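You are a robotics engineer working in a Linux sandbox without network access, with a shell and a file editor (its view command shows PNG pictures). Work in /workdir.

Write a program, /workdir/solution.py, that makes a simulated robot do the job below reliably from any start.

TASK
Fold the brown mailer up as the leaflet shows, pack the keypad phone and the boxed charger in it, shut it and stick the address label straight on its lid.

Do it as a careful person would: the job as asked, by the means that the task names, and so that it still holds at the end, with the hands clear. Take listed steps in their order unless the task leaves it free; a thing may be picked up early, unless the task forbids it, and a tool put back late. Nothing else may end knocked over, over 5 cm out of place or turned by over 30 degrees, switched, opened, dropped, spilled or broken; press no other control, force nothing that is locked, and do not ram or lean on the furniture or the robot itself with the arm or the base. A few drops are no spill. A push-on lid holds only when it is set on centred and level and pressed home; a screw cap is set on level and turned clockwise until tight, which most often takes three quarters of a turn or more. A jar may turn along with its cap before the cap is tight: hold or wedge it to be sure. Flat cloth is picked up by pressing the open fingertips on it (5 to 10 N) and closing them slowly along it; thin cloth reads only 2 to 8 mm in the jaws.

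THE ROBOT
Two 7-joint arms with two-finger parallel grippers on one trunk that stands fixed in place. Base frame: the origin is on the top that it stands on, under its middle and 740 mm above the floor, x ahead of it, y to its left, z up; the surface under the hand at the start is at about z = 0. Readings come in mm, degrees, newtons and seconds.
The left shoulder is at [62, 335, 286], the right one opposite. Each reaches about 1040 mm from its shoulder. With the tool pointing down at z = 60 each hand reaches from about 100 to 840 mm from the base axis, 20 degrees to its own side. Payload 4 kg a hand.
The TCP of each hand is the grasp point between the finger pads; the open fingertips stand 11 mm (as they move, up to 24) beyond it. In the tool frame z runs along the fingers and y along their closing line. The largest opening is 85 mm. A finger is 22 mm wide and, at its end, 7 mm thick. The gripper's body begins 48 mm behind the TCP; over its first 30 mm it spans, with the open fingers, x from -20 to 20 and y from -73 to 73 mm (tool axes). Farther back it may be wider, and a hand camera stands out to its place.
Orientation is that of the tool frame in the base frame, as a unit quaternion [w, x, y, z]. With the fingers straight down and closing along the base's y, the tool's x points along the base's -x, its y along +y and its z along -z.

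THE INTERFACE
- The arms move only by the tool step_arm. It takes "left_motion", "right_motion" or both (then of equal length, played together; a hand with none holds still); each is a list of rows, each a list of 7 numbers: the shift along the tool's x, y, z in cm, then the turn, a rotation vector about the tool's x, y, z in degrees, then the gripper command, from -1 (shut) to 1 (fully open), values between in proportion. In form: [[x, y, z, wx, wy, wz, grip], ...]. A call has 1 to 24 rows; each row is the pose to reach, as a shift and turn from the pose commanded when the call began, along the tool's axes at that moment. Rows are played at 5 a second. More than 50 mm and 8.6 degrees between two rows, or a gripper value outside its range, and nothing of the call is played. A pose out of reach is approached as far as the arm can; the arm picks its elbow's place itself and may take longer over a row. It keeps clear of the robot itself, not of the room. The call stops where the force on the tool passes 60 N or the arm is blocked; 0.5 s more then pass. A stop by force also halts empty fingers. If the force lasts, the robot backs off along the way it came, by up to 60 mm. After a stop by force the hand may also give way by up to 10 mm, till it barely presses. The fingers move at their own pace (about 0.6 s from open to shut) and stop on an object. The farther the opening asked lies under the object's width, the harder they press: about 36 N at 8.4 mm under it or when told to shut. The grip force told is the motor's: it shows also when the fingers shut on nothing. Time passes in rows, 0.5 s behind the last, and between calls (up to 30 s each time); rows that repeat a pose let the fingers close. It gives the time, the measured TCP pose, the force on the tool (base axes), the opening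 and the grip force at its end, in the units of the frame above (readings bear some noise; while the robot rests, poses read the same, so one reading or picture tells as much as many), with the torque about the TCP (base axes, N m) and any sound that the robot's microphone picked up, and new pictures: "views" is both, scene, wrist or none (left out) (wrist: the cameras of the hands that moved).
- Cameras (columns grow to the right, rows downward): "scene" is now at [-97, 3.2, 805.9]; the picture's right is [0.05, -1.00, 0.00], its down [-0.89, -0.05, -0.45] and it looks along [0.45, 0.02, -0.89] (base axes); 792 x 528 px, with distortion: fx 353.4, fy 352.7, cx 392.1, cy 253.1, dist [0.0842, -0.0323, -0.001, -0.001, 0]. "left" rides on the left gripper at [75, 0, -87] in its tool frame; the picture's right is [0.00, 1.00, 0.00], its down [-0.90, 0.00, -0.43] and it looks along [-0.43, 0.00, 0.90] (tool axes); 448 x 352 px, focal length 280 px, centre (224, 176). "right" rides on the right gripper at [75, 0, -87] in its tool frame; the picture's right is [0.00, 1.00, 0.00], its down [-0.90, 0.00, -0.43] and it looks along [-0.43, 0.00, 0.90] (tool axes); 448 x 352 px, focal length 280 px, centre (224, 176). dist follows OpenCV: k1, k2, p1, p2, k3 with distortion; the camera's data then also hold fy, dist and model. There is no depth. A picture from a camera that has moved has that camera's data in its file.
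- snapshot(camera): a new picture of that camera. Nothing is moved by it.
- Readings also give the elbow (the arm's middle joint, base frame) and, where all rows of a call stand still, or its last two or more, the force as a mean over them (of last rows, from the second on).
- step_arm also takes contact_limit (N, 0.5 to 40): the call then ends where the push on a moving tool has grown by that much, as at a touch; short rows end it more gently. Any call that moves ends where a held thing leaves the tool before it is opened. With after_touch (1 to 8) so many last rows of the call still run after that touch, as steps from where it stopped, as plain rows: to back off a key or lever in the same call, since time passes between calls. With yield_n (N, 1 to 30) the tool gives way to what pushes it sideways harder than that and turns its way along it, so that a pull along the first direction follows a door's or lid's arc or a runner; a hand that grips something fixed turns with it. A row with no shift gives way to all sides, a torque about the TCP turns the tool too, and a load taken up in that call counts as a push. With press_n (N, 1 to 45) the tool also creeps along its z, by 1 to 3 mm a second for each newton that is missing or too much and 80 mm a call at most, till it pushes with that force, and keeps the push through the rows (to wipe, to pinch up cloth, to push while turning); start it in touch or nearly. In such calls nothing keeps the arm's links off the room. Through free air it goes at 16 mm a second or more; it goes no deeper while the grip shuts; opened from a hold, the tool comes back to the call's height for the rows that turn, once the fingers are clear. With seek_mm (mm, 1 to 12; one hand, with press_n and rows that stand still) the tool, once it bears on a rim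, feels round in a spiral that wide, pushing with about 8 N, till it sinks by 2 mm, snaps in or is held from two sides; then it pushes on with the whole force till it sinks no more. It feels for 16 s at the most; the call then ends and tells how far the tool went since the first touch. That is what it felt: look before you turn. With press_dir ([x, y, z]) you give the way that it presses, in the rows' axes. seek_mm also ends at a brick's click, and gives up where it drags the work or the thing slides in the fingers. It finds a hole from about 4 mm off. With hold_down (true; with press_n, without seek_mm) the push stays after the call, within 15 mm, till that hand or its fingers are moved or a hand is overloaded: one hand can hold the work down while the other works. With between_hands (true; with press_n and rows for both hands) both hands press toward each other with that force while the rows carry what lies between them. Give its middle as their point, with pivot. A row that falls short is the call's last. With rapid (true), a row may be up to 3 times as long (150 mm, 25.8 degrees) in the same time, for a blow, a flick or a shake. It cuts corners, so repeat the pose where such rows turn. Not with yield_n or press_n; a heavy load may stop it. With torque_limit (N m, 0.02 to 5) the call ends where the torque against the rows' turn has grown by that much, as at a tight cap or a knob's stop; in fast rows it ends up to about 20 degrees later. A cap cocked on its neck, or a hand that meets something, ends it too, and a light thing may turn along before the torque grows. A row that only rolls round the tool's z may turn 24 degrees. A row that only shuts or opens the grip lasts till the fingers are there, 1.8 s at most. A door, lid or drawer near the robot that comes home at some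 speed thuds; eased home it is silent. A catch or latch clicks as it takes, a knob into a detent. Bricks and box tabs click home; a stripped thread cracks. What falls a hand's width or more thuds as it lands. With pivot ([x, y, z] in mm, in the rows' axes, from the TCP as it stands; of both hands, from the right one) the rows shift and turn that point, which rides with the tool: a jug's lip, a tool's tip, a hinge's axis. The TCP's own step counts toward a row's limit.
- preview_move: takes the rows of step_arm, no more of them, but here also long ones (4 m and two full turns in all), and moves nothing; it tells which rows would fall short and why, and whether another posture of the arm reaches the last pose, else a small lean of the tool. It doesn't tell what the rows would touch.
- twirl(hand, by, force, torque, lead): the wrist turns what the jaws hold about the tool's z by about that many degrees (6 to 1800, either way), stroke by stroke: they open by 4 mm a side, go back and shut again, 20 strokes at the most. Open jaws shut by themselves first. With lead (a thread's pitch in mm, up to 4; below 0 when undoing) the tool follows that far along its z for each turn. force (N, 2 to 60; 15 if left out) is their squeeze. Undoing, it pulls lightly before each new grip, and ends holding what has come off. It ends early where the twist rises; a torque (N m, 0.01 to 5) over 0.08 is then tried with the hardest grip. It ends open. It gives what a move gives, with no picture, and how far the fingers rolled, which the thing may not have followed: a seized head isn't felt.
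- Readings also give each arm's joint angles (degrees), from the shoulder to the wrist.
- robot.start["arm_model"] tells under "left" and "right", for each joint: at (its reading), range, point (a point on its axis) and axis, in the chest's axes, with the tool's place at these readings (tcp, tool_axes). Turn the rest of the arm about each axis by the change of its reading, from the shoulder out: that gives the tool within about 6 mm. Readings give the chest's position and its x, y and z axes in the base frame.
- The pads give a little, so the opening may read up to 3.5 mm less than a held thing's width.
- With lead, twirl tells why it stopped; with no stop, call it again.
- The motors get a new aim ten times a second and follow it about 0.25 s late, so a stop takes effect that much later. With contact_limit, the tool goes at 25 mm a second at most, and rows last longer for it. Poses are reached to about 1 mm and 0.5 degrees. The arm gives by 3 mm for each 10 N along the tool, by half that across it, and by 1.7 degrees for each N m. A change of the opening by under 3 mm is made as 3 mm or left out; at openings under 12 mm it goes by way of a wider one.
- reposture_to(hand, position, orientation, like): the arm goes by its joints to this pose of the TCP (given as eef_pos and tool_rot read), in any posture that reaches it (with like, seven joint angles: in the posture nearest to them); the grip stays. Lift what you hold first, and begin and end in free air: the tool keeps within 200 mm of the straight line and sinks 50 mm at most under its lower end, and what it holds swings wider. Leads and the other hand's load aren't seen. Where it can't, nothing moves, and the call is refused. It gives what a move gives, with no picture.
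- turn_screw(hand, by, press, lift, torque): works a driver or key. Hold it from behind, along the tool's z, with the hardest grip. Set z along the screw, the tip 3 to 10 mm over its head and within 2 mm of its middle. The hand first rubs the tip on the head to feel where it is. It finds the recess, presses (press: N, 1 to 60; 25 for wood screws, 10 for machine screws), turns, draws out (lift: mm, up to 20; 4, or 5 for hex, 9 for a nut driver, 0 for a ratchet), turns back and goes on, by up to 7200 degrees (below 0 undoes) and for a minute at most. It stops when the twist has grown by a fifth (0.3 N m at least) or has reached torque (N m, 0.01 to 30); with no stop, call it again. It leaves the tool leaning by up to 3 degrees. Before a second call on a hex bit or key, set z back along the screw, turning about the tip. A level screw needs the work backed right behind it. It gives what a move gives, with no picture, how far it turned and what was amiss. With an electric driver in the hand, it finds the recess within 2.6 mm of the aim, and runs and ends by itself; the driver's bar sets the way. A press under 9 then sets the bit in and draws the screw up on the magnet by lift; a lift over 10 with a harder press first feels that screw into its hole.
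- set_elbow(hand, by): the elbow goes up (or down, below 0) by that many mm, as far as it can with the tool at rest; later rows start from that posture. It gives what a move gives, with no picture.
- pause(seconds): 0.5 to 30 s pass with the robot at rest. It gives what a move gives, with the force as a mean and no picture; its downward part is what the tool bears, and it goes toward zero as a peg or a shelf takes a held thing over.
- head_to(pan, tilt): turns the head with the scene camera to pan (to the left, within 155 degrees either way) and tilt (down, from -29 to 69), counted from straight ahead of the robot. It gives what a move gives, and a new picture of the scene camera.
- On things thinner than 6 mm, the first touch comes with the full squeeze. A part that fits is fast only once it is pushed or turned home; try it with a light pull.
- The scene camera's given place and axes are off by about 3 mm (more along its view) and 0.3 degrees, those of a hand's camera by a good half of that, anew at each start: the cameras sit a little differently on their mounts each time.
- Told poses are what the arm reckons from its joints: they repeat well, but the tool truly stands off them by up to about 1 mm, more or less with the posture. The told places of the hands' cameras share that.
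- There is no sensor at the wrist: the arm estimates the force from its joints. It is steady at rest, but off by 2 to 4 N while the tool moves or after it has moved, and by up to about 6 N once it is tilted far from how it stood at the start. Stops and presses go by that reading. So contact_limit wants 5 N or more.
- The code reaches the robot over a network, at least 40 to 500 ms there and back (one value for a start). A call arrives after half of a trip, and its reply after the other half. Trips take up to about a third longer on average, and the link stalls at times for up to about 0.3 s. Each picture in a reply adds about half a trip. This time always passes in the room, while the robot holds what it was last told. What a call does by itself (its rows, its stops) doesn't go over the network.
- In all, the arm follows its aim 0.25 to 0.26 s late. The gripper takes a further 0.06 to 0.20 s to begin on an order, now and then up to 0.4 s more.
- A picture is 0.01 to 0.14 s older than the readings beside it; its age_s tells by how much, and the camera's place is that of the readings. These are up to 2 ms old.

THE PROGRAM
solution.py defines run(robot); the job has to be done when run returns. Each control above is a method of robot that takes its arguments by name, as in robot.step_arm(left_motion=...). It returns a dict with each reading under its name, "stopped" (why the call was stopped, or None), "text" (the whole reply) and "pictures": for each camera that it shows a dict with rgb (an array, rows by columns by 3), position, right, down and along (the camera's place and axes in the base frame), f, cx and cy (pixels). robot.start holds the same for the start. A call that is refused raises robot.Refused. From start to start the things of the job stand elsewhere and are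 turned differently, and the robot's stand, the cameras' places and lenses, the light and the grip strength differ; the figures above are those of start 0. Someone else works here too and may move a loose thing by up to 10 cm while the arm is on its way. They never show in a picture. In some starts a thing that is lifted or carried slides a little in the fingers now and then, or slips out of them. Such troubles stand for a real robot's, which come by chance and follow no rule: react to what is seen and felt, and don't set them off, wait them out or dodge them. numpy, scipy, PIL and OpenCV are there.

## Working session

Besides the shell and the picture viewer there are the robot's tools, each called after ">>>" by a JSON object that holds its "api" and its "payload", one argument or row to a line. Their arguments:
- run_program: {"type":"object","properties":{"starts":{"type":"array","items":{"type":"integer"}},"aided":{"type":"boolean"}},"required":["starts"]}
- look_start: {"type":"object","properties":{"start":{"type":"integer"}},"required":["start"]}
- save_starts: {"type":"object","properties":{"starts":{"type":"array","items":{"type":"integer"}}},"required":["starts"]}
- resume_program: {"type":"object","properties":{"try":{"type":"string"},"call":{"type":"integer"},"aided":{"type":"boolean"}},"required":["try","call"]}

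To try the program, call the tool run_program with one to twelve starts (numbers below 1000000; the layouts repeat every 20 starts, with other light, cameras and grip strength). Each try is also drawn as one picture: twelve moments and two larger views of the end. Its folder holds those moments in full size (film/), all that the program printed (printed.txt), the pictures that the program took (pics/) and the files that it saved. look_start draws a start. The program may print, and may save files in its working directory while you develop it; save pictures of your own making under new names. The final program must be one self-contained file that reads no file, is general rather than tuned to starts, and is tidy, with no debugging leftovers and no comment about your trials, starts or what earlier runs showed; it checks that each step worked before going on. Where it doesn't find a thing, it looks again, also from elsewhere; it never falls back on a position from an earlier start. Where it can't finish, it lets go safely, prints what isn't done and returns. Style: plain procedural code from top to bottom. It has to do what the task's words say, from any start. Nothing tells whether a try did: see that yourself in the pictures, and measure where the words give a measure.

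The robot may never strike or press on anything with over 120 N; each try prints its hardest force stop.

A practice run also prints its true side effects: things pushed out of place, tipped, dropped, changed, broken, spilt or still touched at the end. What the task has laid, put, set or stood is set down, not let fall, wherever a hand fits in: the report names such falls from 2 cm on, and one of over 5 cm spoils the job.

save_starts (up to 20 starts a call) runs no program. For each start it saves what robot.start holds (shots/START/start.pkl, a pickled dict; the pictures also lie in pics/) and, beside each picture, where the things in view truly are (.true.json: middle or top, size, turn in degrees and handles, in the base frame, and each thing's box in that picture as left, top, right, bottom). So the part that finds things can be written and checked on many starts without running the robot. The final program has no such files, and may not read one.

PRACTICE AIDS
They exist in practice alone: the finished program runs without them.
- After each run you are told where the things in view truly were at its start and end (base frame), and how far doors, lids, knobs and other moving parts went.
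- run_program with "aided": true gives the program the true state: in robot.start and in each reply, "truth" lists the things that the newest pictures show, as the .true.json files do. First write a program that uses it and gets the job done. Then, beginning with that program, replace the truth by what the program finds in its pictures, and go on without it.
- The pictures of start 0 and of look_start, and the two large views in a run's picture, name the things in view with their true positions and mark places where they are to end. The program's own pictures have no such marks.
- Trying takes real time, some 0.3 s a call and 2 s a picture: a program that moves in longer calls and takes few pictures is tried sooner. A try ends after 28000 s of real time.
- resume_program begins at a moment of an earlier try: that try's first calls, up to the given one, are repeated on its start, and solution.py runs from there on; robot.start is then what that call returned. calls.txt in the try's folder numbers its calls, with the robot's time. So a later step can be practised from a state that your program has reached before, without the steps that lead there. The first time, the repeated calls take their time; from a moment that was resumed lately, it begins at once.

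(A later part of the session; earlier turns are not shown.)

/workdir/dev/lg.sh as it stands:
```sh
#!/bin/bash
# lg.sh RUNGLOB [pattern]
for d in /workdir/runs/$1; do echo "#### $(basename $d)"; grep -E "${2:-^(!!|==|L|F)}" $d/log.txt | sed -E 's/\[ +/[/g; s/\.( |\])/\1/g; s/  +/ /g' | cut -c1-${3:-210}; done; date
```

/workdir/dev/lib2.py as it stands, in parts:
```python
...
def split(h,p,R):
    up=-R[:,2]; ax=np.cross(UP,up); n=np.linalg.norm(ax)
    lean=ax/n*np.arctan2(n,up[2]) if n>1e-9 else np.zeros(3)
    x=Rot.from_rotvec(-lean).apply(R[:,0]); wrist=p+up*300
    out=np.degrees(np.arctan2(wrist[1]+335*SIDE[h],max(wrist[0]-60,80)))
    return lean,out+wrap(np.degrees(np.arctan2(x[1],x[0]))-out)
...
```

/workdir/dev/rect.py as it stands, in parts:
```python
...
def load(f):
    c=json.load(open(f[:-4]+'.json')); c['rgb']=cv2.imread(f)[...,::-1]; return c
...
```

```bash
cd /workdir; grep -E '^(m4(5[5-9]|[6-9][0-9])|m50)' runs/056_start185/log.txt | cut -c1-170; ls runs/056_start185 | head -80 | tr '\n' ' '; cat runs/056_start185/printed.txt; cat tmp/mm.py
```

```text
m50 >slide t128 L[-169 5 231] F[ 1 -1 -2] w0.0 e12
m455 >peel_label t940 R~[-141 244 230] F[-0 0 -2] w0.0 e5
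m457 >peel_label t943 R[-186 269 150] F[-1 -0 2] w0.0 e44
m458 >peel_label t944 R[-195 273 138] F[-3 1 2] w0.0 e58
m459 >peel_label t946 R[-199 271 112] F[-3 -1 -1] w56.3 e58
m460 peel_label t949 R[-180 246 90] F[-3 1 0] w13.2 e48
m461 peel_label t950 R[-181 247 90] F[-4 0 1] w0.4 e49
m462 peel_label t952 R[-181 247 92] F[-2 -0 1] w0.4 e48
m463 peel_label t953 R[-181 247 94] F[-3 2 -1] w0.4 e48
m464 peel_label t954 R[-180 248 96] F[-1 0 -1] w0.4 e47
m465 peel_label t955 R[-180 248 98] F[-3 1 -1] w0.4 e46
m466 peel_label t956 R[-179 248 103] F[-3 -1 -0] w0.4 e45
m467 peel_label t958 R[-182 247 191] F[-1 1 0] w0.4 e43
m468 lay_label t959 L[150 -4 166] F[-3 1 -2] w0.0 e28
m469 >lay_label t960 R[-182 247 198] F[-1 0 0] w0.4 e42
m470 >lay_label t962 R[-24 -19 198] F[-3 -1 0] w0.4 e25
m471 >lay_label t963 R[-23 -19 169] F[-4 -1 1] w0.4 e26
m475 let_down t966 R[-23 -19 149] F[-2 -2 2] w0.4 e26
m476 let_down t971 R[-23 21 82] F[-3 0 7] w0.4 e26
m477 let_down t972 R[-23 22 82] F[-2 -1 2] w14.1 e26
m478 let_down t975 R[-23 61 98] F[-2 -3 2] w14.1 e24
m479 >seen t976 R[-23 61 138] F[-3 -3 1] w14.1 e21
m480 >seen t982 R~[ 8 -0 150] F[-2 -1 -1] w14.1 e5
m481 >seen t984 R[ 8 -0 151] F[-1 -0 -1] w0.0 e5
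m483 press_label t988 R[-14 7 100] F[-1 -1 -2] w0.0 e5
m484 press_label t990 R[ 23 -3 100] F[-3 -1 -0] w0.0 e4
m485 press_label t993 R[ 58 -13 100] F[-3 -0 -2] w0.0 e4
m486 press_label t997 R[ -5 36 100] F[-1 0 -1] w0.0 e5
m487 press_label t1000 R[ 30 27 100] F[-2 0 -2] w0.0 e4
m488 press_label t1002 R[ 66 17 101] F[-0 -0 -2] w0.0 e3
m489 press_label t1006 R[ 3 66 100] F[-1 -0 -2] w0.0 e4
m490 press_label t1009 R[ 39 56 100] F[-3 -2 -1] w0.0 e4
m491 press_label t1012 R[ 74 47 100] F[-1 -0 -0] w0.0 e4
m492 >seen t1012 R[ 75 47 103] F[-2 -0 -2] w0.0 e4
m493 >seen t1014 R[ 8 1 151] F[-2 -1 -0] w0.0 e4
m495 >rest t1016 L[214 109 231] F[-2 1 -1] w0.0 e4
m496 >rest t1019 R[-236 117 231] F[-1 -1 0] w0.0 e3
calls.txt film film.png log.txt look001.pkl look002.pkl look003.pkl look007.pkl look008.pkl look009.pkl look010.pkl look011.pkl look012.pkl look013.pkl look014.pkl look015.pkl look017.pkl look018.pkl look019.pkl look020.pkl look021.pkl look022.pkl look023.pkl look024.pkl look025.pkl look027.pkl look028.pkl look029.pkl look033.pkl look034.pkl look035.pkl look047.pkl look048.pkl look054.pkl look055.pkl look064.pkl look065.pkl look070.pkl look071.pkl look072.pkl look084.pkl look085.pkl look090.pkl look091.pkl look092.pkl look105.pkl look106.pkl look107.pkl look112.pkl look113.pkl look122.pkl look123.pkl look128.pkl look129.pkl look130.pkl look137.pkl look138.pkl look139.pkl look145.pkl look146.pkl look147.pkl look150.pkl look151.pkl look158.pkl look159.pkl look164.pkl look165.pkl look166.pkl look170.pkl look171.pkl look172.pkl look178.pkl look179.pkl look180.pkl look188.pkl look189.pkl look190.pkl look200.pkl look201.pkl look202.pkl Trying again: the mailer is not where it was
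Not done: the label is on the lid, but not straight within its edges.
import cv2,numpy as np,glob,sys
# mm.py cols scale crop run:cam:idx,idx ...
cols,sc=int(sys.argv[1]),float(sys.argv[2]); crop=None if sys.argv[3]=='-' else [int(x) for x in sys.argv[3].split(',')]
ims=[]
for a in sys.argv[4:]:
    run,cam,idx=a.split(':',2); d=sorted(glob.glob(f'/workdir/runs/{run}'))[-1]
    f=sorted(glob.glob(f'{d}/pics/*_{cam}.png'))
    f=[f[int(i)] for i in idx.split(',')] if ':' not in idx else f[slice(*[int(x) if x else None for x in idx.split(':')])]
    for x in f:
        im=cv2.imread(x)
        if crop: im=im[crop[1]:crop[3],crop[0]:crop[2]]
        im=cv2.convertScaleAbs(im,alpha=min(2.2,200/max(1,np.percentile(im,95))))
        im=cv2.resize(im,None,fx=sc,fy=sc,interpolation=cv2.INTER_CUBIC if sc>1 else cv2.INTER_AREA)
        if ims and im.shape!=ims[0].shape: im=cv2.resize(im,ims[0].shape[1::-1])
        cv2.putText(im,x.split('/')[-3][-7:]+' '+x.split('/')[-1][:-4],(4,14),0,0.45,(0,255,255),1); ims.append(im)
while len(ims)%cols: ims.append(ims[0]*0)
cv2.imwrite('/workdir/tmp/a.png',np.vstack([np.hstack(ims[i:i+cols]) for i in range(0,len(ims),cols)]))
```

```bash
cd /workdir; ls runs/056_start185/pics | grep png | tail -12; python tmp/mm.py 3 1.1 - '056_start185:right:-4:' '056_start185:left:-2:'
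```

```text
459_left.png
460_right.png
461_scene.png
484_left.png
485_right.png
486_scene.png
488_right.png
504_left.png
505_right.png
506_scene.png
514_right.png
526_right.png
```

View /workdir/tmp/a.png

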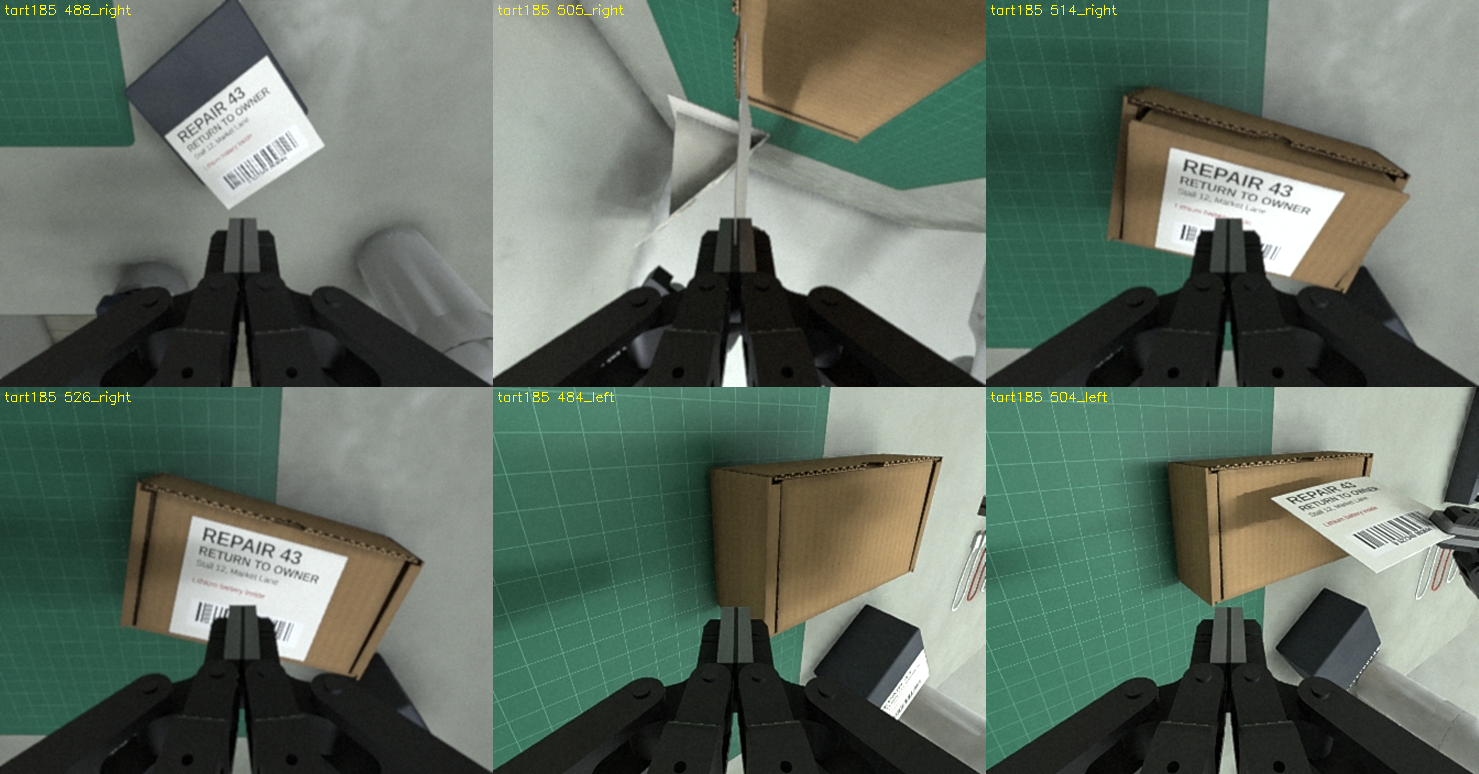

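```bash
cd /workdir; for s in 181 192; do echo "### $s"; awk '/STEP 7/{f=1} f' runs/056_start$s/log.txt | sed -E 's/\[ +/[/g; s/\.( |\])/\1/g; s/  +/ /g' | cut -c1-150 | grep -v 'out of reach' | head -70; done
```

```text
### 181
== STEP 7 placing the mailer after call 345
== STEP 8 packing the phone after call 345
m346 fetch t647 R[-33 -60 215] F[-0 0 -0] w37.9 e1
m347 >fetch t654 R~[-355 -36 232] F[0 -1 1] w37.9 e8
m348 >fetch t655 R[-355 -35 231] F[0 -1 1] w0.0 e7
m349 >pick t659 L~[467 74 212] F[0 -1 -1] w0.0 e5
m350 >pick t660 L[467 74 108] F[-0 -0 1] w76.9 e7
F351 pick phone [338 490 9] 0.46 77:4 err[0.3 0.9 0.7]
m352 pick t662 L[475 53 47] F[-1 -0 -1] w76.9 e4
m353 pick t664 L[475 54 18] F[-1 -0 2] w77.1 e6
!! m353 pick ["stopped in row 5 (left hand): the force on the tool changed by as much as was asked; the commanded pose now lies on the row's line, as 
!! Trying again: stopped in row 5 (left hand): the force on the tool changed by as much as was asked; the commanded pose now lies on the row's line, a
m354 withdraw t665 L[475 54 20] F[-0 -1 -0] w85.3 e4
m355 withdraw t667 L[475 53 95] F[0 -1 -1] w85.3 e8
m356 >rest t668 L[476 54 224] F[0 -1 -2] w85.3 e5
m357 >rest t676 L~[209 10 244] F[1 0 -1] w85.3 e6
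m358 >rest t678 R[-236 -59 231] F[0 0 1] w0.0 e7
m359 >rest t679 L[210 10 231] F[1 -0 -2] w0.0 e6
L362 recover [349 17 81] err[-0.1 1.4 0.4] 146:0/131:0/112:1 A0.96 FW91 TF85 BW91 LFE90 LBE90 LOW91 LWT82/89 LIW98/91 LLW96 RFE90 RBE90 ROW93/90 RWT82
F365 seek phone [337 487 9] 0.34 53:0 err[-0.5 -1.8 0.6]
m366 >pick t691 L~[465 72 212] F[0 -0 0] w0.0 e5
m367 >pick t692 L[466 72 108] F[1 -1 -0] w77.1 e8
F368 pick phone [338 490 9] 0.45 78:4 err[-0.2 0.8 0.7]
m369 pick t694 L[474 54 47] F[-1 0 -1] w77.1 e0
m370 pick t696 L[474 54 8] F[-1 -0 -1] w77.1 e7
m371 pick t698 L[474 53 7] F[1 1 -0] w46.8 e8
m372 pick t698 L[474 53 38] F[-0 -0 -2] w46.8 e11
m373 >pack_phone t700 L[474 53 229] F[0 -1 -2] w46.8 e6
m374 >pack_phone t704 L~[122 -37 230] F[1 -0 0] w46.8 e6
m375 >pack_phone t705 L[122 -37 109] F[-0 -0 -1] w46.8 e9
L377 pack_phone [349 16 81] err[0 -0.2 0.2] 81:0/101:3 A0.96 FW91 TF85 BW90 LFE90 LBE90 LOW91 LWT82/89 LIW98/91 LLW96 RFE90 RBE90 ROW91 RWT82/88 RIW98
m378 pack_phone t707 L[-29 1 61] F[1 -0 -1] w46.8 e8
m379 set_down t709 L[-29 0 26] F[-1 -1 6] w46.8 e7
m380 set_down t711 L[-29 0 27] F[0 -2 -0] w52.4 e7
m381 pack_phone t713 L[-27 -37 100] F[1 -1 -1] w52.4 e2
m382 >pack_phone t714 L[-28 -37 216] F[0 -1 -2] w51.9 e1
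m383 >pack_phone t719 L~[-0 -37 215] F[-0 -1 -1] w52.4 e7
m384 >pack_phone t720 L[-0 -37 110] F[-0 0 0] w0.0 e8
F385 look_inside phone [353 49 77] 0.19 45:12 err[6.2 35.3 -4 ]
m386 pack_phone t723 L[34 -37 9] F[-1 -1 -1] w0.0 e16
m387 pack_phone t724 L[34 -3 9] F[-1 -2 -0] w0.0 e18
m388 pack_phone t726 L[34 -37 111] F[0 0 -2] w0.0 e18
F389 look_inside phone None 0.09 16:2 None
!! Trying again: the phone does not show in the mailer
m390 withdraw t727 L[34 -36 110] F[0 1 -2] w0.0 e18
m391 withdraw t729 L[34 -37 185] F[0 -2 -1] w0.0 e16
m392 >rest t730 L[34 -37 213] F[-0 -2 -2] w0.0 e16
m393 >rest t732 L[209 11 231] F[0 -0 -1] w0.0 e4
L396 recover [344 17 81] err[0.5 1.3 0.2] 140:1/134:1/121:1 A0.75 FW91 TF85 BW90 LFE90 LBE90 LOW91 LWT82/89 LIW98/91 LLW97 RFE90 RBE90 ROW92 RWT82/88 
m397 >pack_phone t735 L[1 -37 213] F[-1 -1 -1] w0.0 e21
m398 >pack_phone t736 L[2 -37 111] F[2 -1 -1] w0.0 e24
F399 look_inside phone None 0.12 19:1 None
!! Stopped: the phone does not show in the mailer Not done: packing the phone, packing the charger, shutting the lid, laying the label, pressing the l
m400 withdraw t738 L[0 -37 109] F[1 -2 -1] w0.0 e24
m401 withdraw t739 L[0 -37 185] F[-0 1 -1] w0.0 e21
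### 192
== STEP 7 placing the mailer after call 434
== STEP 8 packing the phone after call 434
m435 fetch t886 R[-32 -59 217] F[0 -1 0] w38.0 e2
m436 >fetch t893 R~[-295 -23 232] F[1 -1 -0] w38.0 e6
m437 >fetch t894 R[-296 -23 231] F[1 -1 -0] w0.0 e7
m438 >pick t895 L[188 11 218] F[3 1 0] w0.0 e2
m439 >pick t897 L[335 -9 217] F[4 2 -0] w0.0 e7
m440 >pick t898 L[483 -28 215] F[3 1 -1] w0.0 e25
m441 >pick t900 L[484 -27 108] F[3 1 0] w77.1 e33
F442 pick phone [450 440 90] 0.11 76:5 err[0.2 -0.3 0.5]
m443 pick t902 L[463 -30 48] F[2 1 -1] w77.1 e35
m444 pick t903 L^[464 -30 48] F[2 1 -1] w77.1 e34
m445 pick t906 L[463 -30 8] F[3 -0 -2] w77.1 e32
m446 pick t907 L[463 -31 8] F[4 0 -2] w46.7 e32
m447 pick t908 L[463 -30 38] F[2 0 -2] w46.7 e34
m448 >pack_phone t909 L[464 -30 232] F[3 1 -1] w46.7 e25
m449 >pack_phone t912 L[260 -34 232] F[3 1 -3] w46.7 e8
m450 >pack_phone t913 L[122 -37 232] F[4 0 -2] w46.7 e2
m451 >pack_phone t915 L[121 -37 108] F[4 2 -1] w46.7 e2
L453 pack_phone [350 -46 81] err[0.4 -1 -1.1] 40:34/97:4 A0.82 TF83 FW91 BW89 LFE89 LBE90 LOW92 LWT81/92 LIW98/87 LLW95/88 RFE90 RBE90 ROW90 RWT82/90 
m454 pack_phone t918 L[-28 2 61] F[4 1 -0] w46.7 e1
m455 set_down t920 L[-28 1 22] F[4 -0 0] w46.7 e3
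m456 set_down t922 L[-28 1 23] F[4 -0 0] w52.5 e2
m457 pack_phone t923 L[-28 -37 100] F[3 2 -1] w52.5 e4
m458 >pack_phone t925 L[-28 -37 218] F[3 1 -1] w52.5 e7
m459 >pack_phone t930 L~[-0 -37 218] F[2 1 -2] w52.5 e9
m460 >pack_phone t931 L[-0 -38 110] F[2 0 -1] w0.0 e9
F461 look_inside phone None 0.16 23:7 None
!! Trying again: the phone does not show in the mailer
m462 withdraw t932 L[-0 -37 110] F[2 0 -1] w0.0 e9
m463 withdraw t934 L[-0 -37 186] F[3 0 -2] w0.0 e9
m464 >rest t935 L[-0 -38 215] F[4 1 -1] w0.0 e9
m465 >rest t938 L[270 23 231] F[2 3 1] w0.0 e1
m466 >rest t939 R[-175 -49 231] F[-0 -0 -1] w0.0 e13
L469 recover [347 -43 81] err[0.3 2.1 0.2] 95:35/154:0/109:1 A0.75 TF83 FW92 BW88 LFE89 LBE90 LOW91 LWT81/92 LIW98/87 LLW95/88 RFE90 RBE90 ROW92 RWT82
F472 seek phone None 0.04 5:5 None
m473 >seek t947 L[201 159 231] F[4 -0 -2] w0.0 e4
F476 seek phone None 0.05 0:0 None
m477 >seek t952 L[232 -38 231] F[3 0 -2] w0.0 e3
F480 seek phone None 0.04 5:5 None
m481 >seek t958 L[398 190 232] F[5 1 -2] w0.0 e76
F484 seek phone None 0.09 4:2 None
m485 >seek t963 L^[398 190 232] F[5 0 -2] w0.0 e76
m486 >seek t965 L[429 -6 231] F[5 2 -1] w0.0 e24
F489 seek phone None 0.06 5:5 None
m490 >seek t971 R[2 128 231] F[1 -0 1] w0.0 e36
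F493 seek phone None 0.09 4:0 None
m494 >seek t976 R[33 -70 231] F[0 0 -0] w0.0 e49
F497 seek phone None 0.14 10:4 None
m498 >seek t982 L[418 193 231] F[4 3 -1] w0.0 e78
F501 seek phone None 0.17 10:2 None
m502 >seek t988 L^[418 192 231] F[4 3 -1] w0.0 e24
m503 >seek t990 L[450 -3 232] F[3 2 -1] w0.0 e2
F506 seek phone None 0.16 10:2 None
!! Trying again: the phone was not found
m507 >rest t996 L[268 19 231] F[4 1 -1] w0.0 e12
m508 >rest t998 R[-175 -51 230] F[-1 -1 -1] w0.0 e18
L511 recover [347 -43 81] err[0 2.2 0.1] 100:34/140:0/110:1 A0.75 TF83 FW92 BW88 LFE89 LBE90 LOW91 LWT81/92 LIW98/87 LLW96/88 RFE90 RBE90 ROW93/90 RWT
F514 seek phone None 0.04 3:6 None
m515 >seek t1005 L[201 159 231] F[3 0 -1] w0.0 e22
F518 seek phone None 0.04 0:0 None
m519 >seek t1011 L[231 -38 231] F[2 0 0] w0.0 e23
F522 seek phone None 0.08 8:7 None
m523 >seek t1016 L[397 192 230] F[3 2 -1] w0.0 e32
F526 seek phone None 0.09 4:2 None
m527 >seek t1022 L[430 -6 231] F[3 2 -1] w0.0 e1
F530 seek phone None 0.04 2:2 None
m531 >seek t1028 R[2 128 231] F[1 -1 0] w0.0 e43
F534 seek phone None 0.12 4:1 None
m535 >seek t1034 R[34 -68 232] F[-0 -1 1] w0.0 e63
```

```bash
cd /workdir; cat tmp/off.py; ls runs/056_start181/look38* runs/056_start192/look46*; python - <<'E'
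import gzip,pickle,cv2,numpy as np
ims=[]
for f in ['181/look385','181/look389','181/look399','192/look461','185/look400','185/look404']:
    r=pickle.load(gzip.open(f'/workdir/runs/056_start{f}.pkl'))
    im=list(r['pictures'].values())[0]['rgb'][...,::-1]
    im=cv2.convertScaleAbs(im,alpha=min(2.2,200/max(1,np.percentile(im,95)))); cv2.putText(im,f,(4,14),0,.45,(0,255,255)); ims.append(im)
cv2.imwrite('/workdir/tmp/a.png',np.vstack([np.hstack(ims[:3]),np.hstack(ims[3:])]))
E
```

```text
import json,glob,pickle,re,time
exec(''.join(open(f).read() for f in sorted(glob.glob('/workdir/dev/p[0-8]_*.py'))))
np.set_printoptions(precision=1,suppress=True,linewidth=200)
STARTS=list(range(20))+[21,41,61,81,101]
def truth(s):
    return {e['name']:e for f in glob.glob(f'/workdir/shots/{s}/pics/*.true.json') for e in json.load(open(f))['things']}
def tsp(T,n): return (*T[n]['centre'][:2],T[n]['yaw'])
def start(s,cal=True):
    st=pickle.load(open(f'/workdir/shots/{s}/start.pkl','rb')); P=st['pictures']
    state.clear(); state.update(reading=st,grey={c:white_balance(p) for c,p in P.items()},mount={c:np.zeros(3) for c in P})
    if cal:
        for h in HANDS: aim_camera(h,P[h])
    return P
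def overlay(pic,view,parts,k=2,tint='brown'):
    im=np.ascontiguousarray(pic['rgb'][...,::-1]).copy()
    if 'dist' in pic:
        f=pic['f']; K=lambda fy:np.array([[f,0,pic['cx']-.5],[0,fy,pic['cy']-.5],[0,0,1]]); im=cv2.undistort(im,K(pic['fy']),np.array(pic['dist'],float),None,K(f))
    im=cv2.convertScaleAbs(im,alpha=min(2.2,220/np.percentile(im,97))); hid=np.isnan(view[tint]); im[hid]=im[hid]*.6+[70,0,0]
    im=cv2.resize(im,None,fx=k,fy=k,interpolation=cv2.INTER_CUBIC)
    m,e=silhouette(view,parts); px=pixels(view,parts.reshape(-1,3))
    for a,b in e: cv2.line(im,tuple(np.int32(((px[a]+.5)*k-.5)*16).tolist()),tuple(np.int32(((px[b]+.5)*k-.5)*16).tolist()),(0,0,255),1,cv2.LINE_AA,4)
    return im
def sheet(ims,cols):
    ims=[cv2.resize(i,ims[0].shape[1::-1]) for i in ims]
    while len(ims)%cols: ims.append(ims[0]*0)
    cv2.imwrite('/workdir/tmp/a.png',np.vstack([np.hstack(ims[i:i+cols]) for i in range(0,len(ims),cols)]))
import gzip
MATS=[(324,0,-45),(436,84,0),(420,36,0),(384,-28,0),(428,28,0),(428,224,0),(432,-168,0),(400,68,-45),(440,24,0),(432,-68,0),(432,24,0),(432,-68,0),(440,-76,0),(428,-72,0),(428,-76,0),(440,24,0),(436,24,0),(432,-172,0),(428,-76,0),(440,124,0)]
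def saved(f):
    r=pickle.load(gzip.open(f)); rd=r.get('reading') or {k:v for h in HANDS for k,v in ((h+'_tool_rot',[0,1,0,0]),(h+'_eef_pos',rest_pose(h)[0]),(h+'_width',0),(h+'_elbow',posture(h,*rest_pose(h)[:2])[1]))}; state.update(reading=rd,mount=r['mount'],grey=r['grey']); (c,p),=r['pictures'].items()
    return r,p,view_of(c,p)
runs/056_start181/look385.pkl
runs/056_start181/look389.pkl
runs/056_start192/look461.pkl
runs/056_start192/look467.pkl
runs/056_start192/look468.pkl
runs/056_start192/look469.pkl
```

View /workdir/tmp/a.png

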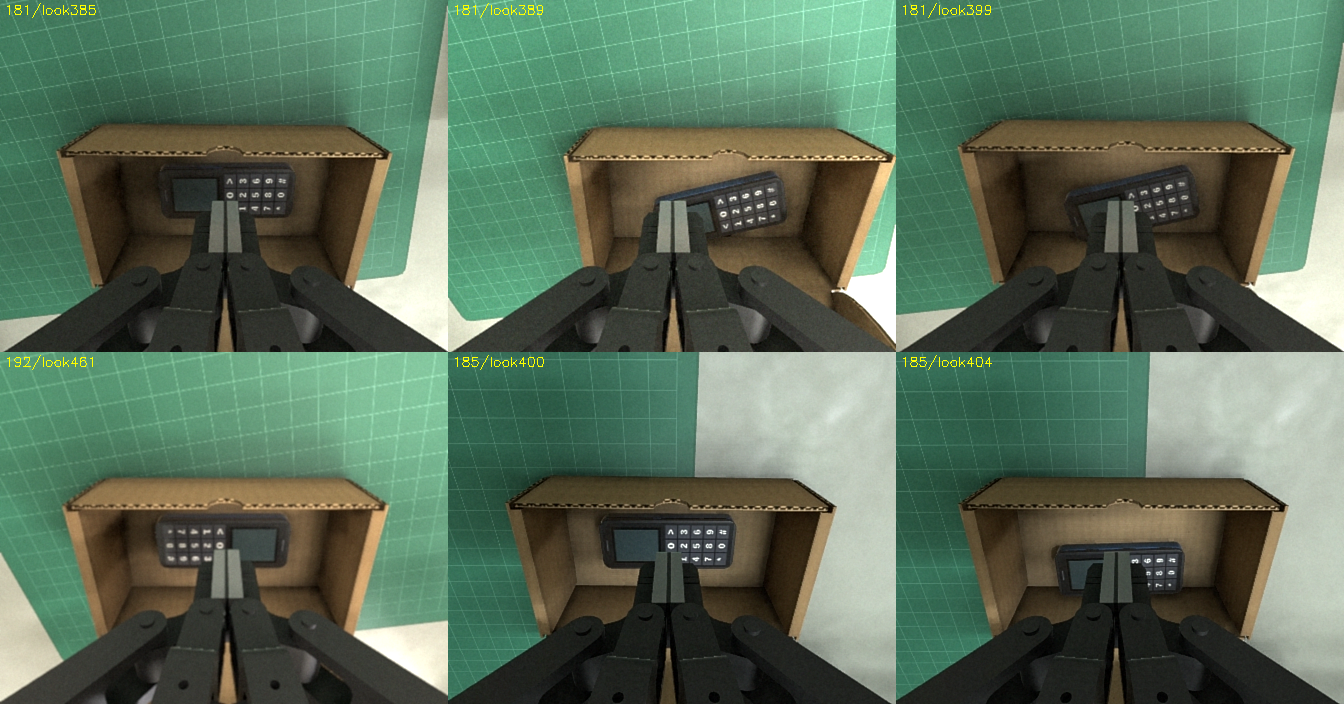

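```bash
cd /workdir; cat > tmp/lk.py <<'E'
import gzip,pickle,cv2,numpy as np,sys,glob
# lk.py cols scale run/lookN ...
cols,sc=int(sys.argv[1]),float(sys.argv[2]); ims=[]
for f in sys.argv[3:]:
    run,ns=f.split('/')
    for n in ns.split(','):
        d=sorted(glob.glob(f'/workdir/runs/*{run}'))[-1]
        r=pickle.load(gzip.open(f'{d}/look{int(n):03d}.pkl'))
        im=np.ascontiguousarray(list(r['pictures'].values())[0]['rgb'][...,::-1])
        im=cv2.convertScaleAbs(im,alpha=min(2.2,200/max(1,np.percentile(im,95))))
        im=cv2.resize(im,(int(448*sc),int(352*sc)),interpolation=cv2.INTER_CUBIC if sc>1 else cv2.INTER_AREA); cv2.putText(im,f"{run}/{n} {r['who']}",(4,14),0,.45,(0,255,255)); ims.append(im)
while len(ims)%cols: ims.append(ims[0]*0)
cv2.imwrite('/workdir/tmp/a.png',np.vstack([np.hstack(ims[i:i+cols]) for i in range(0,len(ims),cols)]))
E
dev/lg.sh '056_start197' '^(!!|==|L|F|T|m)' 170 | grep -v 'out of reach' | head -120; grep -n 'row 5' runs/056_start181/log.txt | cut -c1-300
```

```text
#### 056_start197
== STEP 0 finding the things after call 0
m4 >rest t11 L~[370 225 245] F[0 0 1] w85.1 e3
m5 >rest t19 R~[370 -225 244] F[1 0 0] w85.1 e3
m6 >rest t21 L[370 225 231] F[0 0 1] w0.0 e3 R[370 -225 231] F[0 -0 0] w0.0 e3
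L9 search_mailer [398 -176 248] err[0.6 0.5 -0.5] 41:1/123:8/103:1 A0.96
F12 seek label [353 -509 292] 0.30 21:0 err[1.1 1.5 0.4]
F15 seek phone [152 213 18] 0.35 27:0 err[-1.9 3.9 0.3]
F18 seek charger [120 -6 61] 1.23 57:0 err[1.5 1.3 -1.7]
== STEP 1 raising one end after call 18
m19 >raise_end t49 R[-28 24 105] F[-1 -1 -4] w0.0 e59
m20 >raise_end t49 L[-296 -167 205] F[1 -1 1] w0.0 e8
m21 >raise_end t50 L[-229 -161 179] F[-1 -2 0] w0.0 e19
m22 >raise_end t51 L[-95 -149 128] F[-0 -2 1] w0.0 e36
m23 >raise_end t52 L[-28 -142 103] F[-1 -1 0] w0.0 e41
m24 >raise_end t53 L[-28 -143 43] F[-1 -1 1] w0.0 e40 R[-28 23 23] F[1 0 -3] w0.0 e67
L27 raise_end [398 -176 249] err[1.5 1 -0.3] 38:4/85:7/71:0 A0.98
m28 hold t56 R[-28 23 5] F[6 -3 22] w0.0 e69
m29 hold t56 R[-28 23 5] F[8 -2 31] w0.0 e71
m30 peel t58 L[-28 -137 -0] F[-1 -3 6] w0.0 e39
m31 peel t59 L[-27 -129 -0] F[-1 -17 10] w0.0 e42
m32 peel t61 L[-28 -119 28] F[-1 -1 1] w0.0 e42
!! m32 peel ['stopped in row 10 (right hand): the force on the tool passed its limit at 60 N (the readings are from after the stop); the commanded pose is now the m']
!! Trying again: stopped in row 10 (right hand): the force on the tool passed its limit at 60 N (the readings are from after the stop); the commanded pose is now the meas
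m33 withdraw t62 R^[-30 26 6] F[-1 -0 1] w0.0 e40
m34 withdraw t63 R[-30 26 6] F[-1 -0 1] w0.0 e40
m35 withdraw t65 R[-6 58 68] F[0 -1 -3] w0.0 e30
m36 withdraw t65 L[-28 -119 28] F[-0 -1 2] w0.0 e42
m37 withdraw t67 L[-28 -118 103] F[-0 -1 -1] w0.0 e41
m38 >rest t68 R[-6 58 104] F[-0 0 -4] w0.0 e28
m39 >rest t69 L^[-28 -118 103] F[-0 -1 -1] w0.0 e41
m40 >rest t70 L[-94 -129 129] F[1 -1 1] w0.0 e36
m41 >rest t70 L^[-94 -129 129] F[2 -1 1] w0.0 e36
m42 >rest t71 L[-162 -140 154] F[-1 -1 0] w0.0 e29
m43 >rest t72 L^[-162 -140 154] F[-0 -2 1] w0.0 e29
m44 >rest t73 L[-229 -151 180] F[-0 -1 0] w0.0 e20
m45 >rest t74 L[-296 -160 205] F[-0 -1 1] w0.0 e13
m46 >rest t75 L[-364 -172 231] F[1 -1 0] w0.0 e7
m47 >rest t77 R[81 49 230] F[-1 1 -1] w0.0 e4
L50 recover [403 -177 249] err[-0.8 -0 -0.5] 38:5/123:10/107:4 A0.96 ?FW=8
m51 >raise_end t81 R[-27 25 104] F[0 0 -4] w0.0 e28
m52 >raise_end t82 L[-298 -167 206] F[-1 -1 0] w0.0 e13
m53 >raise_end t83 L[-231 -161 180] F[-1 -0 -1] w0.0 e22
m54 >raise_end t84 L[-95 -149 129] F[-0 -1 1] w0.0 e39
m55 >raise_end t85 L[-29 -144 103] F[-1 -0 -0] w0.0 e44
m56 >raise_end t86 L[-28 -143 44] F[-0 -1 2] w0.0 e45 R[-28 24 22] F[-0 0 -2] w0.0 e36
L59 raise_end [404 -173 250] err[-0.3 3.6 -0.3] 19:25/84:8/74:1 A0.97 ?FW=8
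m60 hold t88 R[-26 24 4] F[9 -2 23] w0.8 e38
m61 hold t89 R[-26 24 4] F[12 -1 32] w1.7 e39
m62 peel t91 L[-28 -138 -0] F[0 -2 4] w0.0 e42
m63 peel t92 L[-28 -126 -0] F[-2 -11 6] w0.0 e44
m64 peel t95 L[-28 -105 39] F[-3 -11 4] w0.0 e43
m65 peel t96 L[-28 -119 62] F[-1 -1 -0] w0.0 e43
m66 scoop t100 L[-28 -21 39] F[-1 -7 2] w0.0 e4
m67 scoop t106
m68 scoop t108 L[-28 -83 46] F[0 -0 1] w0.0 e9
m69 let_go t109 R[-30 20 15] F[0 1 -5] w0.0 e38
m70 raise_end t111 L[-27 -84 98] F[1 -1 2] w0.0 e2
L72 raise_end [405 -174 250] err[1 1.1 0 ] V0.98 103:7/74:1 A0.96 FW81
== STEP 2 raising the other end after call 72
== slide [395 -255 0]
m73 pick t124 R[-30 19 104] F[-1 -0 -3] w0.0 e31
m74 >pick t125 L[-28 -85 104] F[0 -0 -1] w0.0 e3
m75 >pick t127 L[-74 -128 104] F[0 -0 1] w0.0 e19
m76 >pick t127 L[-120 -171 102] F[-0 -1 0] w0.0 e31
m77 >pick t128 L[-166 -214 102] F[-0 -1 2] w0.0 e39
m78 >pick t129 L^[-166 -214 102] F[-0 -1 1] w0.0 e38
m79 >pick t130 L[-211 -256 102] F[-0 -1 -0] w0.0 e41
m80 >pick t131 L^[-211 -256 102] F[-0 -1 0] w0.0 e41
m81 >pick t132 L[-256 -298 103] F[0 -2 1] w0.0 e38
m82 >pick t132 L^[-256 -298 104] F[0 -2 0] w0.0 e38
m83 >pick t133 L[-300 -340 105] F[-1 -2 -0] w0.0 e31
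m84 >pick t134 L^[-301 -340 105] F[-1 -2 1] w0.0 e31
m85 >pick t135 L[-305 -336 78] F[-2 -2 0] w76.7 e40
F86 pick phone None -0.13 70:2 None
!! Trying again: the phone is not where it was
m87 withdraw t136 L^[-305 -336 78] F[-2 -2 0] w76.7 e40
m88 withdraw t137 L[-306 -335 80] F[-2 -2 0] w84.8 e40
m89 withdraw t138 L^[-306 -335 80] F[-2 -2 0] w84.8 e40
m90 withdraw t140 L[-332 -300 142] F[-1 -2 0] w84.8 e30
m91 >rest t141 L^[-332 -301 141] F[-1 -2 0] w84.8 e31
m92 >rest t142 L[-340 -269 167] F[-1 -2 -1] w84.8 e26
m93 >rest t142 L^[-340 -269 167] F[-1 -2 -0] w84.8 e27
m94 >rest t143 L[-347 -236 192] F[-1 -2 -1] w84.8 e24
m95 >rest t144 L^[-347 -236 192] F[-1 -2 0] w84.8 e24
m96 >rest t145 L[-355 -202 218] F[-0 -2 0] w84.8 e20
m97 >rest t146 L[-362 -170 244] F[0 -2 1] w84.8 e16
m98 >rest t147 R[60 -15 230] F[0 1 -2] w0.0 e1
m99 >rest t149 L[-362 -170 231] F[0 -1 1] w0.0 e16
L102 recover [403 -175 250] err[-0.7 -0.4 -0.4] 26:5/120:10/117:1 A0.96 FW82
== slide [395 -255 0]
F105 seek phone [152 211 18] 0.36 27:0 err[-2.5 2.2 0.3]
m106 >pick t164 L[-348 -215 198] F[-1 -0 1] w0.0 e20
m107 >pick t165 L[-331 -257 167] F[-1 -2 1] w0.0 e23
m108 >pick t166 L[-315 -300 136] F[-0 -1 1] w0.0 e29
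m109 >pick t166 L^[-315 -300 136] F[-0 -1 0] w0.0 e29
m110 >pick t167 L[-298 -342 105] F[-1 -2 1] w0.0 e35
m111 >pick t168 L^[-298 -341 105] F[-2 -2 0] w0.0 e34
m112 >pick t170 L[-302 -337 78] F[0 -3 1] w77.6 e39
F113 pick phone None -0.14 70:3 None
!! Trying again: the phone is not where it was
m114 withdraw t171 L^[-302 -337 78] F[0 -3 1] w77.6 e39
m115 withdraw t172 L[-303 -336 80] F[0 -3 1] w85.1 e39
m116 withdraw t173 L^[-303 -336 80] F[0 -3 1] w85.1 e39
m117 withdraw t174 L[-330 -303 142] F[-1 -3 -1] w85.1 e29
m118 >rest t175 L^[-330 -303 142] F[-1 -3 -1] w85.1 e29
m119 >rest t176 L[-338 -269 167] F[-2 -2 -1] w85.1 e26
m120 >rest t177 L^[-338 -269 167] F[-2 -2 -1] w85.1 e26
m121 >rest t178 L[-347 -237 193] F[-0 -2 -0] w85.1 e22
m122 >rest t179 L^[-347 -237 192] F[-0 -2 -0] w85.1 e22
m123 >rest t180 L[-355 -204 218] F[-1 -2 1] w85.1 e19
m124 >rest t180 L[-363 -171 244] F[1 -2 -0] w85.1 e15
m125 >rest t182 L[-363 -170 231] F[0 -2 0] w0.0 e15
L128 recover [403 -175 250] err[-0.9 -0.4 -0.4] 29:3/127:11/119:1 A0.96 FW82
== slide [395 -255 0]
F131 seek phone [151 210 18] 0.36 27:0 err[-2.7 1.3 0.4]
m132 >pick t196 L[-348 -215 199] F[-1 -1 1] w0.0 e19
m133 >pick t196 L[-331 -257 167] F[-2 -2 1] w0.0 e22
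m134 >pick t197 L[-314 -300 136] F[-1 -1 0] w0.0 e27
m135 >pick t198 L^[-314 -299 136] F[-1 -1 -0] w0.0 e27
314:!! m353 pick ["stopped in row 5 (left hand): the force on the tool changed by as much as was asked; the commanded pose now lies on the row's line, as far along as th"]
315:!! Trying again: stopped in row 5 (left hand): the force on the tool changed by as much as was asked; the commanded pose now lies on the row's line, as far along as the tool got
```

```bash
cd /workdir; python tmp/lk.py 3 1 056_start197/86,113,25,26 056_start181/351,368
```

```text
(no output)
```

View /workdir/tmp/a.png

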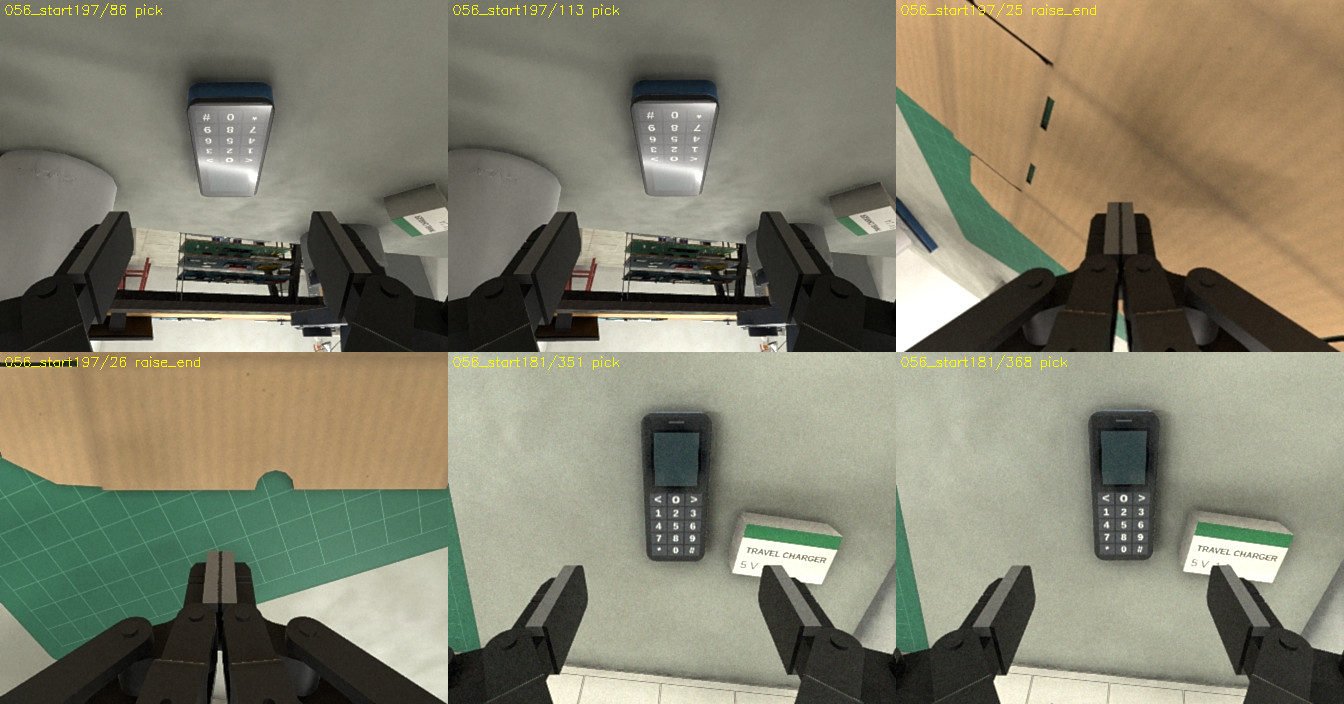

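```bash
cd /workdir; for s in 180 186 192; do echo "### $s"; grep -B7 -A3 -E "^!! m.*blocked" runs/056_start$s/log.txt | sed -E 's/\[ +/[/g; s/\.( |\])/\1/g; s/  +/ /g' | cut -c1-170 | head -48; done
```

```text
### 180
!! m222 fold_ear ['right hand out of reach, approached as far as the arm can: row 1']
m223 fold_ear t442 R[-200 -12 100] F[2 -0 0] w0.0 e4
L226 fold_ear [260 344 99] err[0.5 0.5 -0.6] V0.22 72:1/65:2/55:4 A0.97 TF83 FW92 BW77/81 LFE90/93 ?LBE=-19
m227 fold_ear t444 R[-183 0 59] F[2 -0 -1] w0.0 e114
m228 fold_ear t447 R^[-183 1 59] F[2 1 0] w0.0 e68
!! m228 fold_ear ['right hand out of reach, approached as far as the arm can: row 1']
m229 fold_ear t449 R[-165 18 35] F[1 -1 -1] w0.0 e220
!! m229 fold_ear ['the right upper arm leant on something, up to 56 N', 'stopped in row 2 (right hand): the arm was blocked (upper arm on something outside); the commande
!! Trying again: stopped in row 2 (right hand): the arm was blocked (upper arm on something outside); the commanded pose is now the measured one
m230 withdraw t450 L[32 -53 27] F[-0 0 -2] w16.8 e15
m231 withdraw t452 L[59 -53 98] F[-1 1 -1] w16.8 e5
m232 withdraw t457 R^[-165 18 35] F[2 -1 -2] w0.0 e219
!! m232 withdraw ['right hand out of reach, approached as far as the arm can: row 1']
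m233 withdraw t458 R[-165 18 35] F[2 -1 -2] w0.0 e219
m234 withdraw t464 R^[-165 18 35] F[2 -1 -2] w0.0 e219
!! m234 withdraw ['right hand out of reach, approached as far as the arm can: row 1']
m235 withdraw t465 R[-188 21 63] F[-1 -2 1] w0.0 e212
!! m235 withdraw ['the right upper arm leant on something, up to 46 N', 'stopped in row 4 (right hand): the arm was blocked; the commanded pose is now the measured one']
m236 >rest t469 R^[-188 22 61] F[3 -2 -1] w0.0 e78
!! m236 >rest ['the right upper arm leant on something, up to 8 N']
m237 >rest t470 L[59 -53 209] F[-1 2 -2] w16.8 e2 R[-189 21 212] F[2 -1 -2] w0.0 e18
--
m254 pinch t494 L[32 -54 28] F[-1 0 -1] w2.9 e19
m255 fold_side t494 L[32 -54 28] F[-1 1 26] w2.9 e20
L258 fold_side [258 347 100] err[0.3 0.7 -0.9] 70:0/63:4/58:1 A0.97 TF83 FW92 BW82 LFE90/93 ?RBE=-19 ?LBE=-19
m259 fold_ear t497 R[-183 1 59] F[2 -1 -1] w0.0 e91
m260 fold_ear t499 R^[-183 1 59] F[2 0 -1] w0.0 e67
!! m260 fold_ear ['right hand out of reach, approached as far as the arm can: row 1']
m261 fold_ear t501 R[-164 18 36] F[3 -2 -2] w0.0 e219
!! m261 fold_ear ['the right upper arm leant on something, up to 61 N', 'stopped in row 2 (right hand): the arm was blocked (upper arm on something outside); the commande
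!! Trying again: stopped in row 2 (right hand): the arm was blocked (upper arm on something outside); the commanded pose is now the measured one
m262 withdraw t505 R^[-164 19 36] F[1 -1 -0] w0.0 e52
m263 withdraw t505 R[-164 19 36] F[1 -1 -0] w0.0 e52
--
m284 pinch t535 L[31 -55 28] F[-0 0 -1] w2.9 e22
m285 fold_side t536 L[31 -55 28] F[-2 -0 23] w2.9 e23
L288 fold_side [257 348 101] err[0.1 -0.4 -0.1] 71:0/64:4/59:4 A0.97 TF83 FW92 BW81 LFE90/93 ?RBE=-19 ?LBE=-19
m289 fold_ear t538 R[-183 0 60] F[-0 0 -0] w0.0 e84
m290 fold_ear t540 R^[-183 0 59] F[1 1 0] w0.0 e60
!! m290 fold_ear ['right hand out of reach, approached as far as the arm can: row 1']
m291 fold_ear t542 R[-166 17 34] F[-0 -1 -1] w0.0 e216
!! m291 fold_ear ['the right upper arm leant on something, up to 46 N', 'stopped in row 2 (right hand): the arm was blocked (upper arm on something outside); the commande
!! Stopped: stopped in row 2 (right hand): the arm was blocked (upper arm on something outside); the commanded pose is now the measured one Not done: folding one side, fo
m292 withdraw t543 L[31 -54 27] F[-0 -0 -2] w16.8 e23
m293 withdraw t544 L[58 -53 98] F[-3 2 -2] w16.8 e2
### 186
m166 release t303 R[-1 -60 98] F[0 -2 -0] w38.0 e57
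L168 slide [439 44 90] err[-0.7 -0.2 0.1] 90:1/137:2 A0.97 TF81 FW81 BW29
m169 >fold_back_wall t305 R[1 -61 160] F[-1 -1 -0] w38.0 e54
m170 >fold_back_wall t308 L~[190 15 173] F[1 -0 -1] w85.1 e7
m171 >fold_back_wall t314 R~[-21 238 161] F[0 -2 -0] w38.0 e7
m172 >fold_back_wall t316 L[186 15 92] F[0 0 0] w42.4 e13 R[-20 238 109] F[-1 -1 0] w18.8 e10
m173 >fold_back_wall t318 L[184 14 39] F[-0 -0 -1] w0.0 e9 R[-20 238 69] F[0 -2 -1] w0.0 e15
!! m173 >fold_back_wall ['the left upper arm leant on something, up to 55 N', 'stopped in row 1 (left hand): the arm was blocked (upper arm on something outside); the com
!! Trying again: stopped in row 1 (left hand): the arm was blocked (upper arm on something outside); the commanded pose is now the measured one
m174 withdraw t318 L[184 14 39] F[-0 -0 -1] w0.0 e9
m175 withdraw t320 L[215 14 107] F[-1 0 -1] w0.0 e4
--
m187 >fold_back_wall t333 L[185 34 182] F[-0 0 -0] w0.0 e12
m188 >fold_back_wall t333 L[185 15 157] F[-0 -0 -0] w0.0 e4
m189 >fold_back_wall t335 R[-20 238 156] F[-1 -3 -1] w0.0 e8
m190 >fold_back_wall t336 L[185 15 89] F[-2 1 -1] w0.0 e0 R[-20 237 108] F[0 -2 -0] w0.0 e11
m191 >fold_back_wall t337 L[185 15 20] F[-0 -1 0] w0.0 e15 R[-21 238 59] F[-0 -2 0] w0.0 e17
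L194 fold_back_wall [441 44 90] err[1.5 0.4 0.4] 94:18/85:9/66:1 A0.98 TF83 FW81 BW28
m195 hold t339 L[183 12 9] F[-0 -0 -0] w0.0 e7
!! m195 hold ['the left upper arm leant on something, up to 65 N', 'stopped in row 4 (left hand): the arm was blocked (upper arm on something outside); the commanded pose
!! Trying again: stopped in row 4 (left hand): the arm was blocked (upper arm on something outside); the commanded pose is now the measured one
m196 withdraw t340 L[183 12 9] F[-0 -0 -0] w0.0 e8
m197 withdraw t342 L[215 13 77] F[-2 1 -1] w0.0 e11
### 192
m378 lock_side t760 L[95 -18 95] F[4 2 -2] w0.0 e1
m379 >fold_wing t761 L[95 -18 203] F[3 1 -1] w0.0 e1
m380 >fold_wing t765 L~[175 92 225] F[1 -1 1] w0.0 e5
m381 >fold_wing t766 L[175 92 110] F[2 -1 1] w0.0 e67
m382 fold_wing t768 L^[175 92 110] F[3 -1 0] w0.0 e29
!! m382 fold_wing ['left hand out of reach, approached as far as the arm can: row 1']
m383 fold_wing t769 L[175 92 109] F[2 0 0] w0.0 e74
!! m383 fold_wing ['the left upper arm leant on something, up to 19 N', 'stopped in row 1 (left hand): the arm was blocked (upper arm on something outside); the commanded
!! Trying again: stopped in row 1 (left hand): the arm was blocked (upper arm on something outside); the commanded pose is now the measured one
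m384 withdraw t770 L^[175 92 109] F[3 -0 0] w0.0 e37
!! m384 withdraw ['left hand out of reach, approached as far as the arm can: row 1']
```

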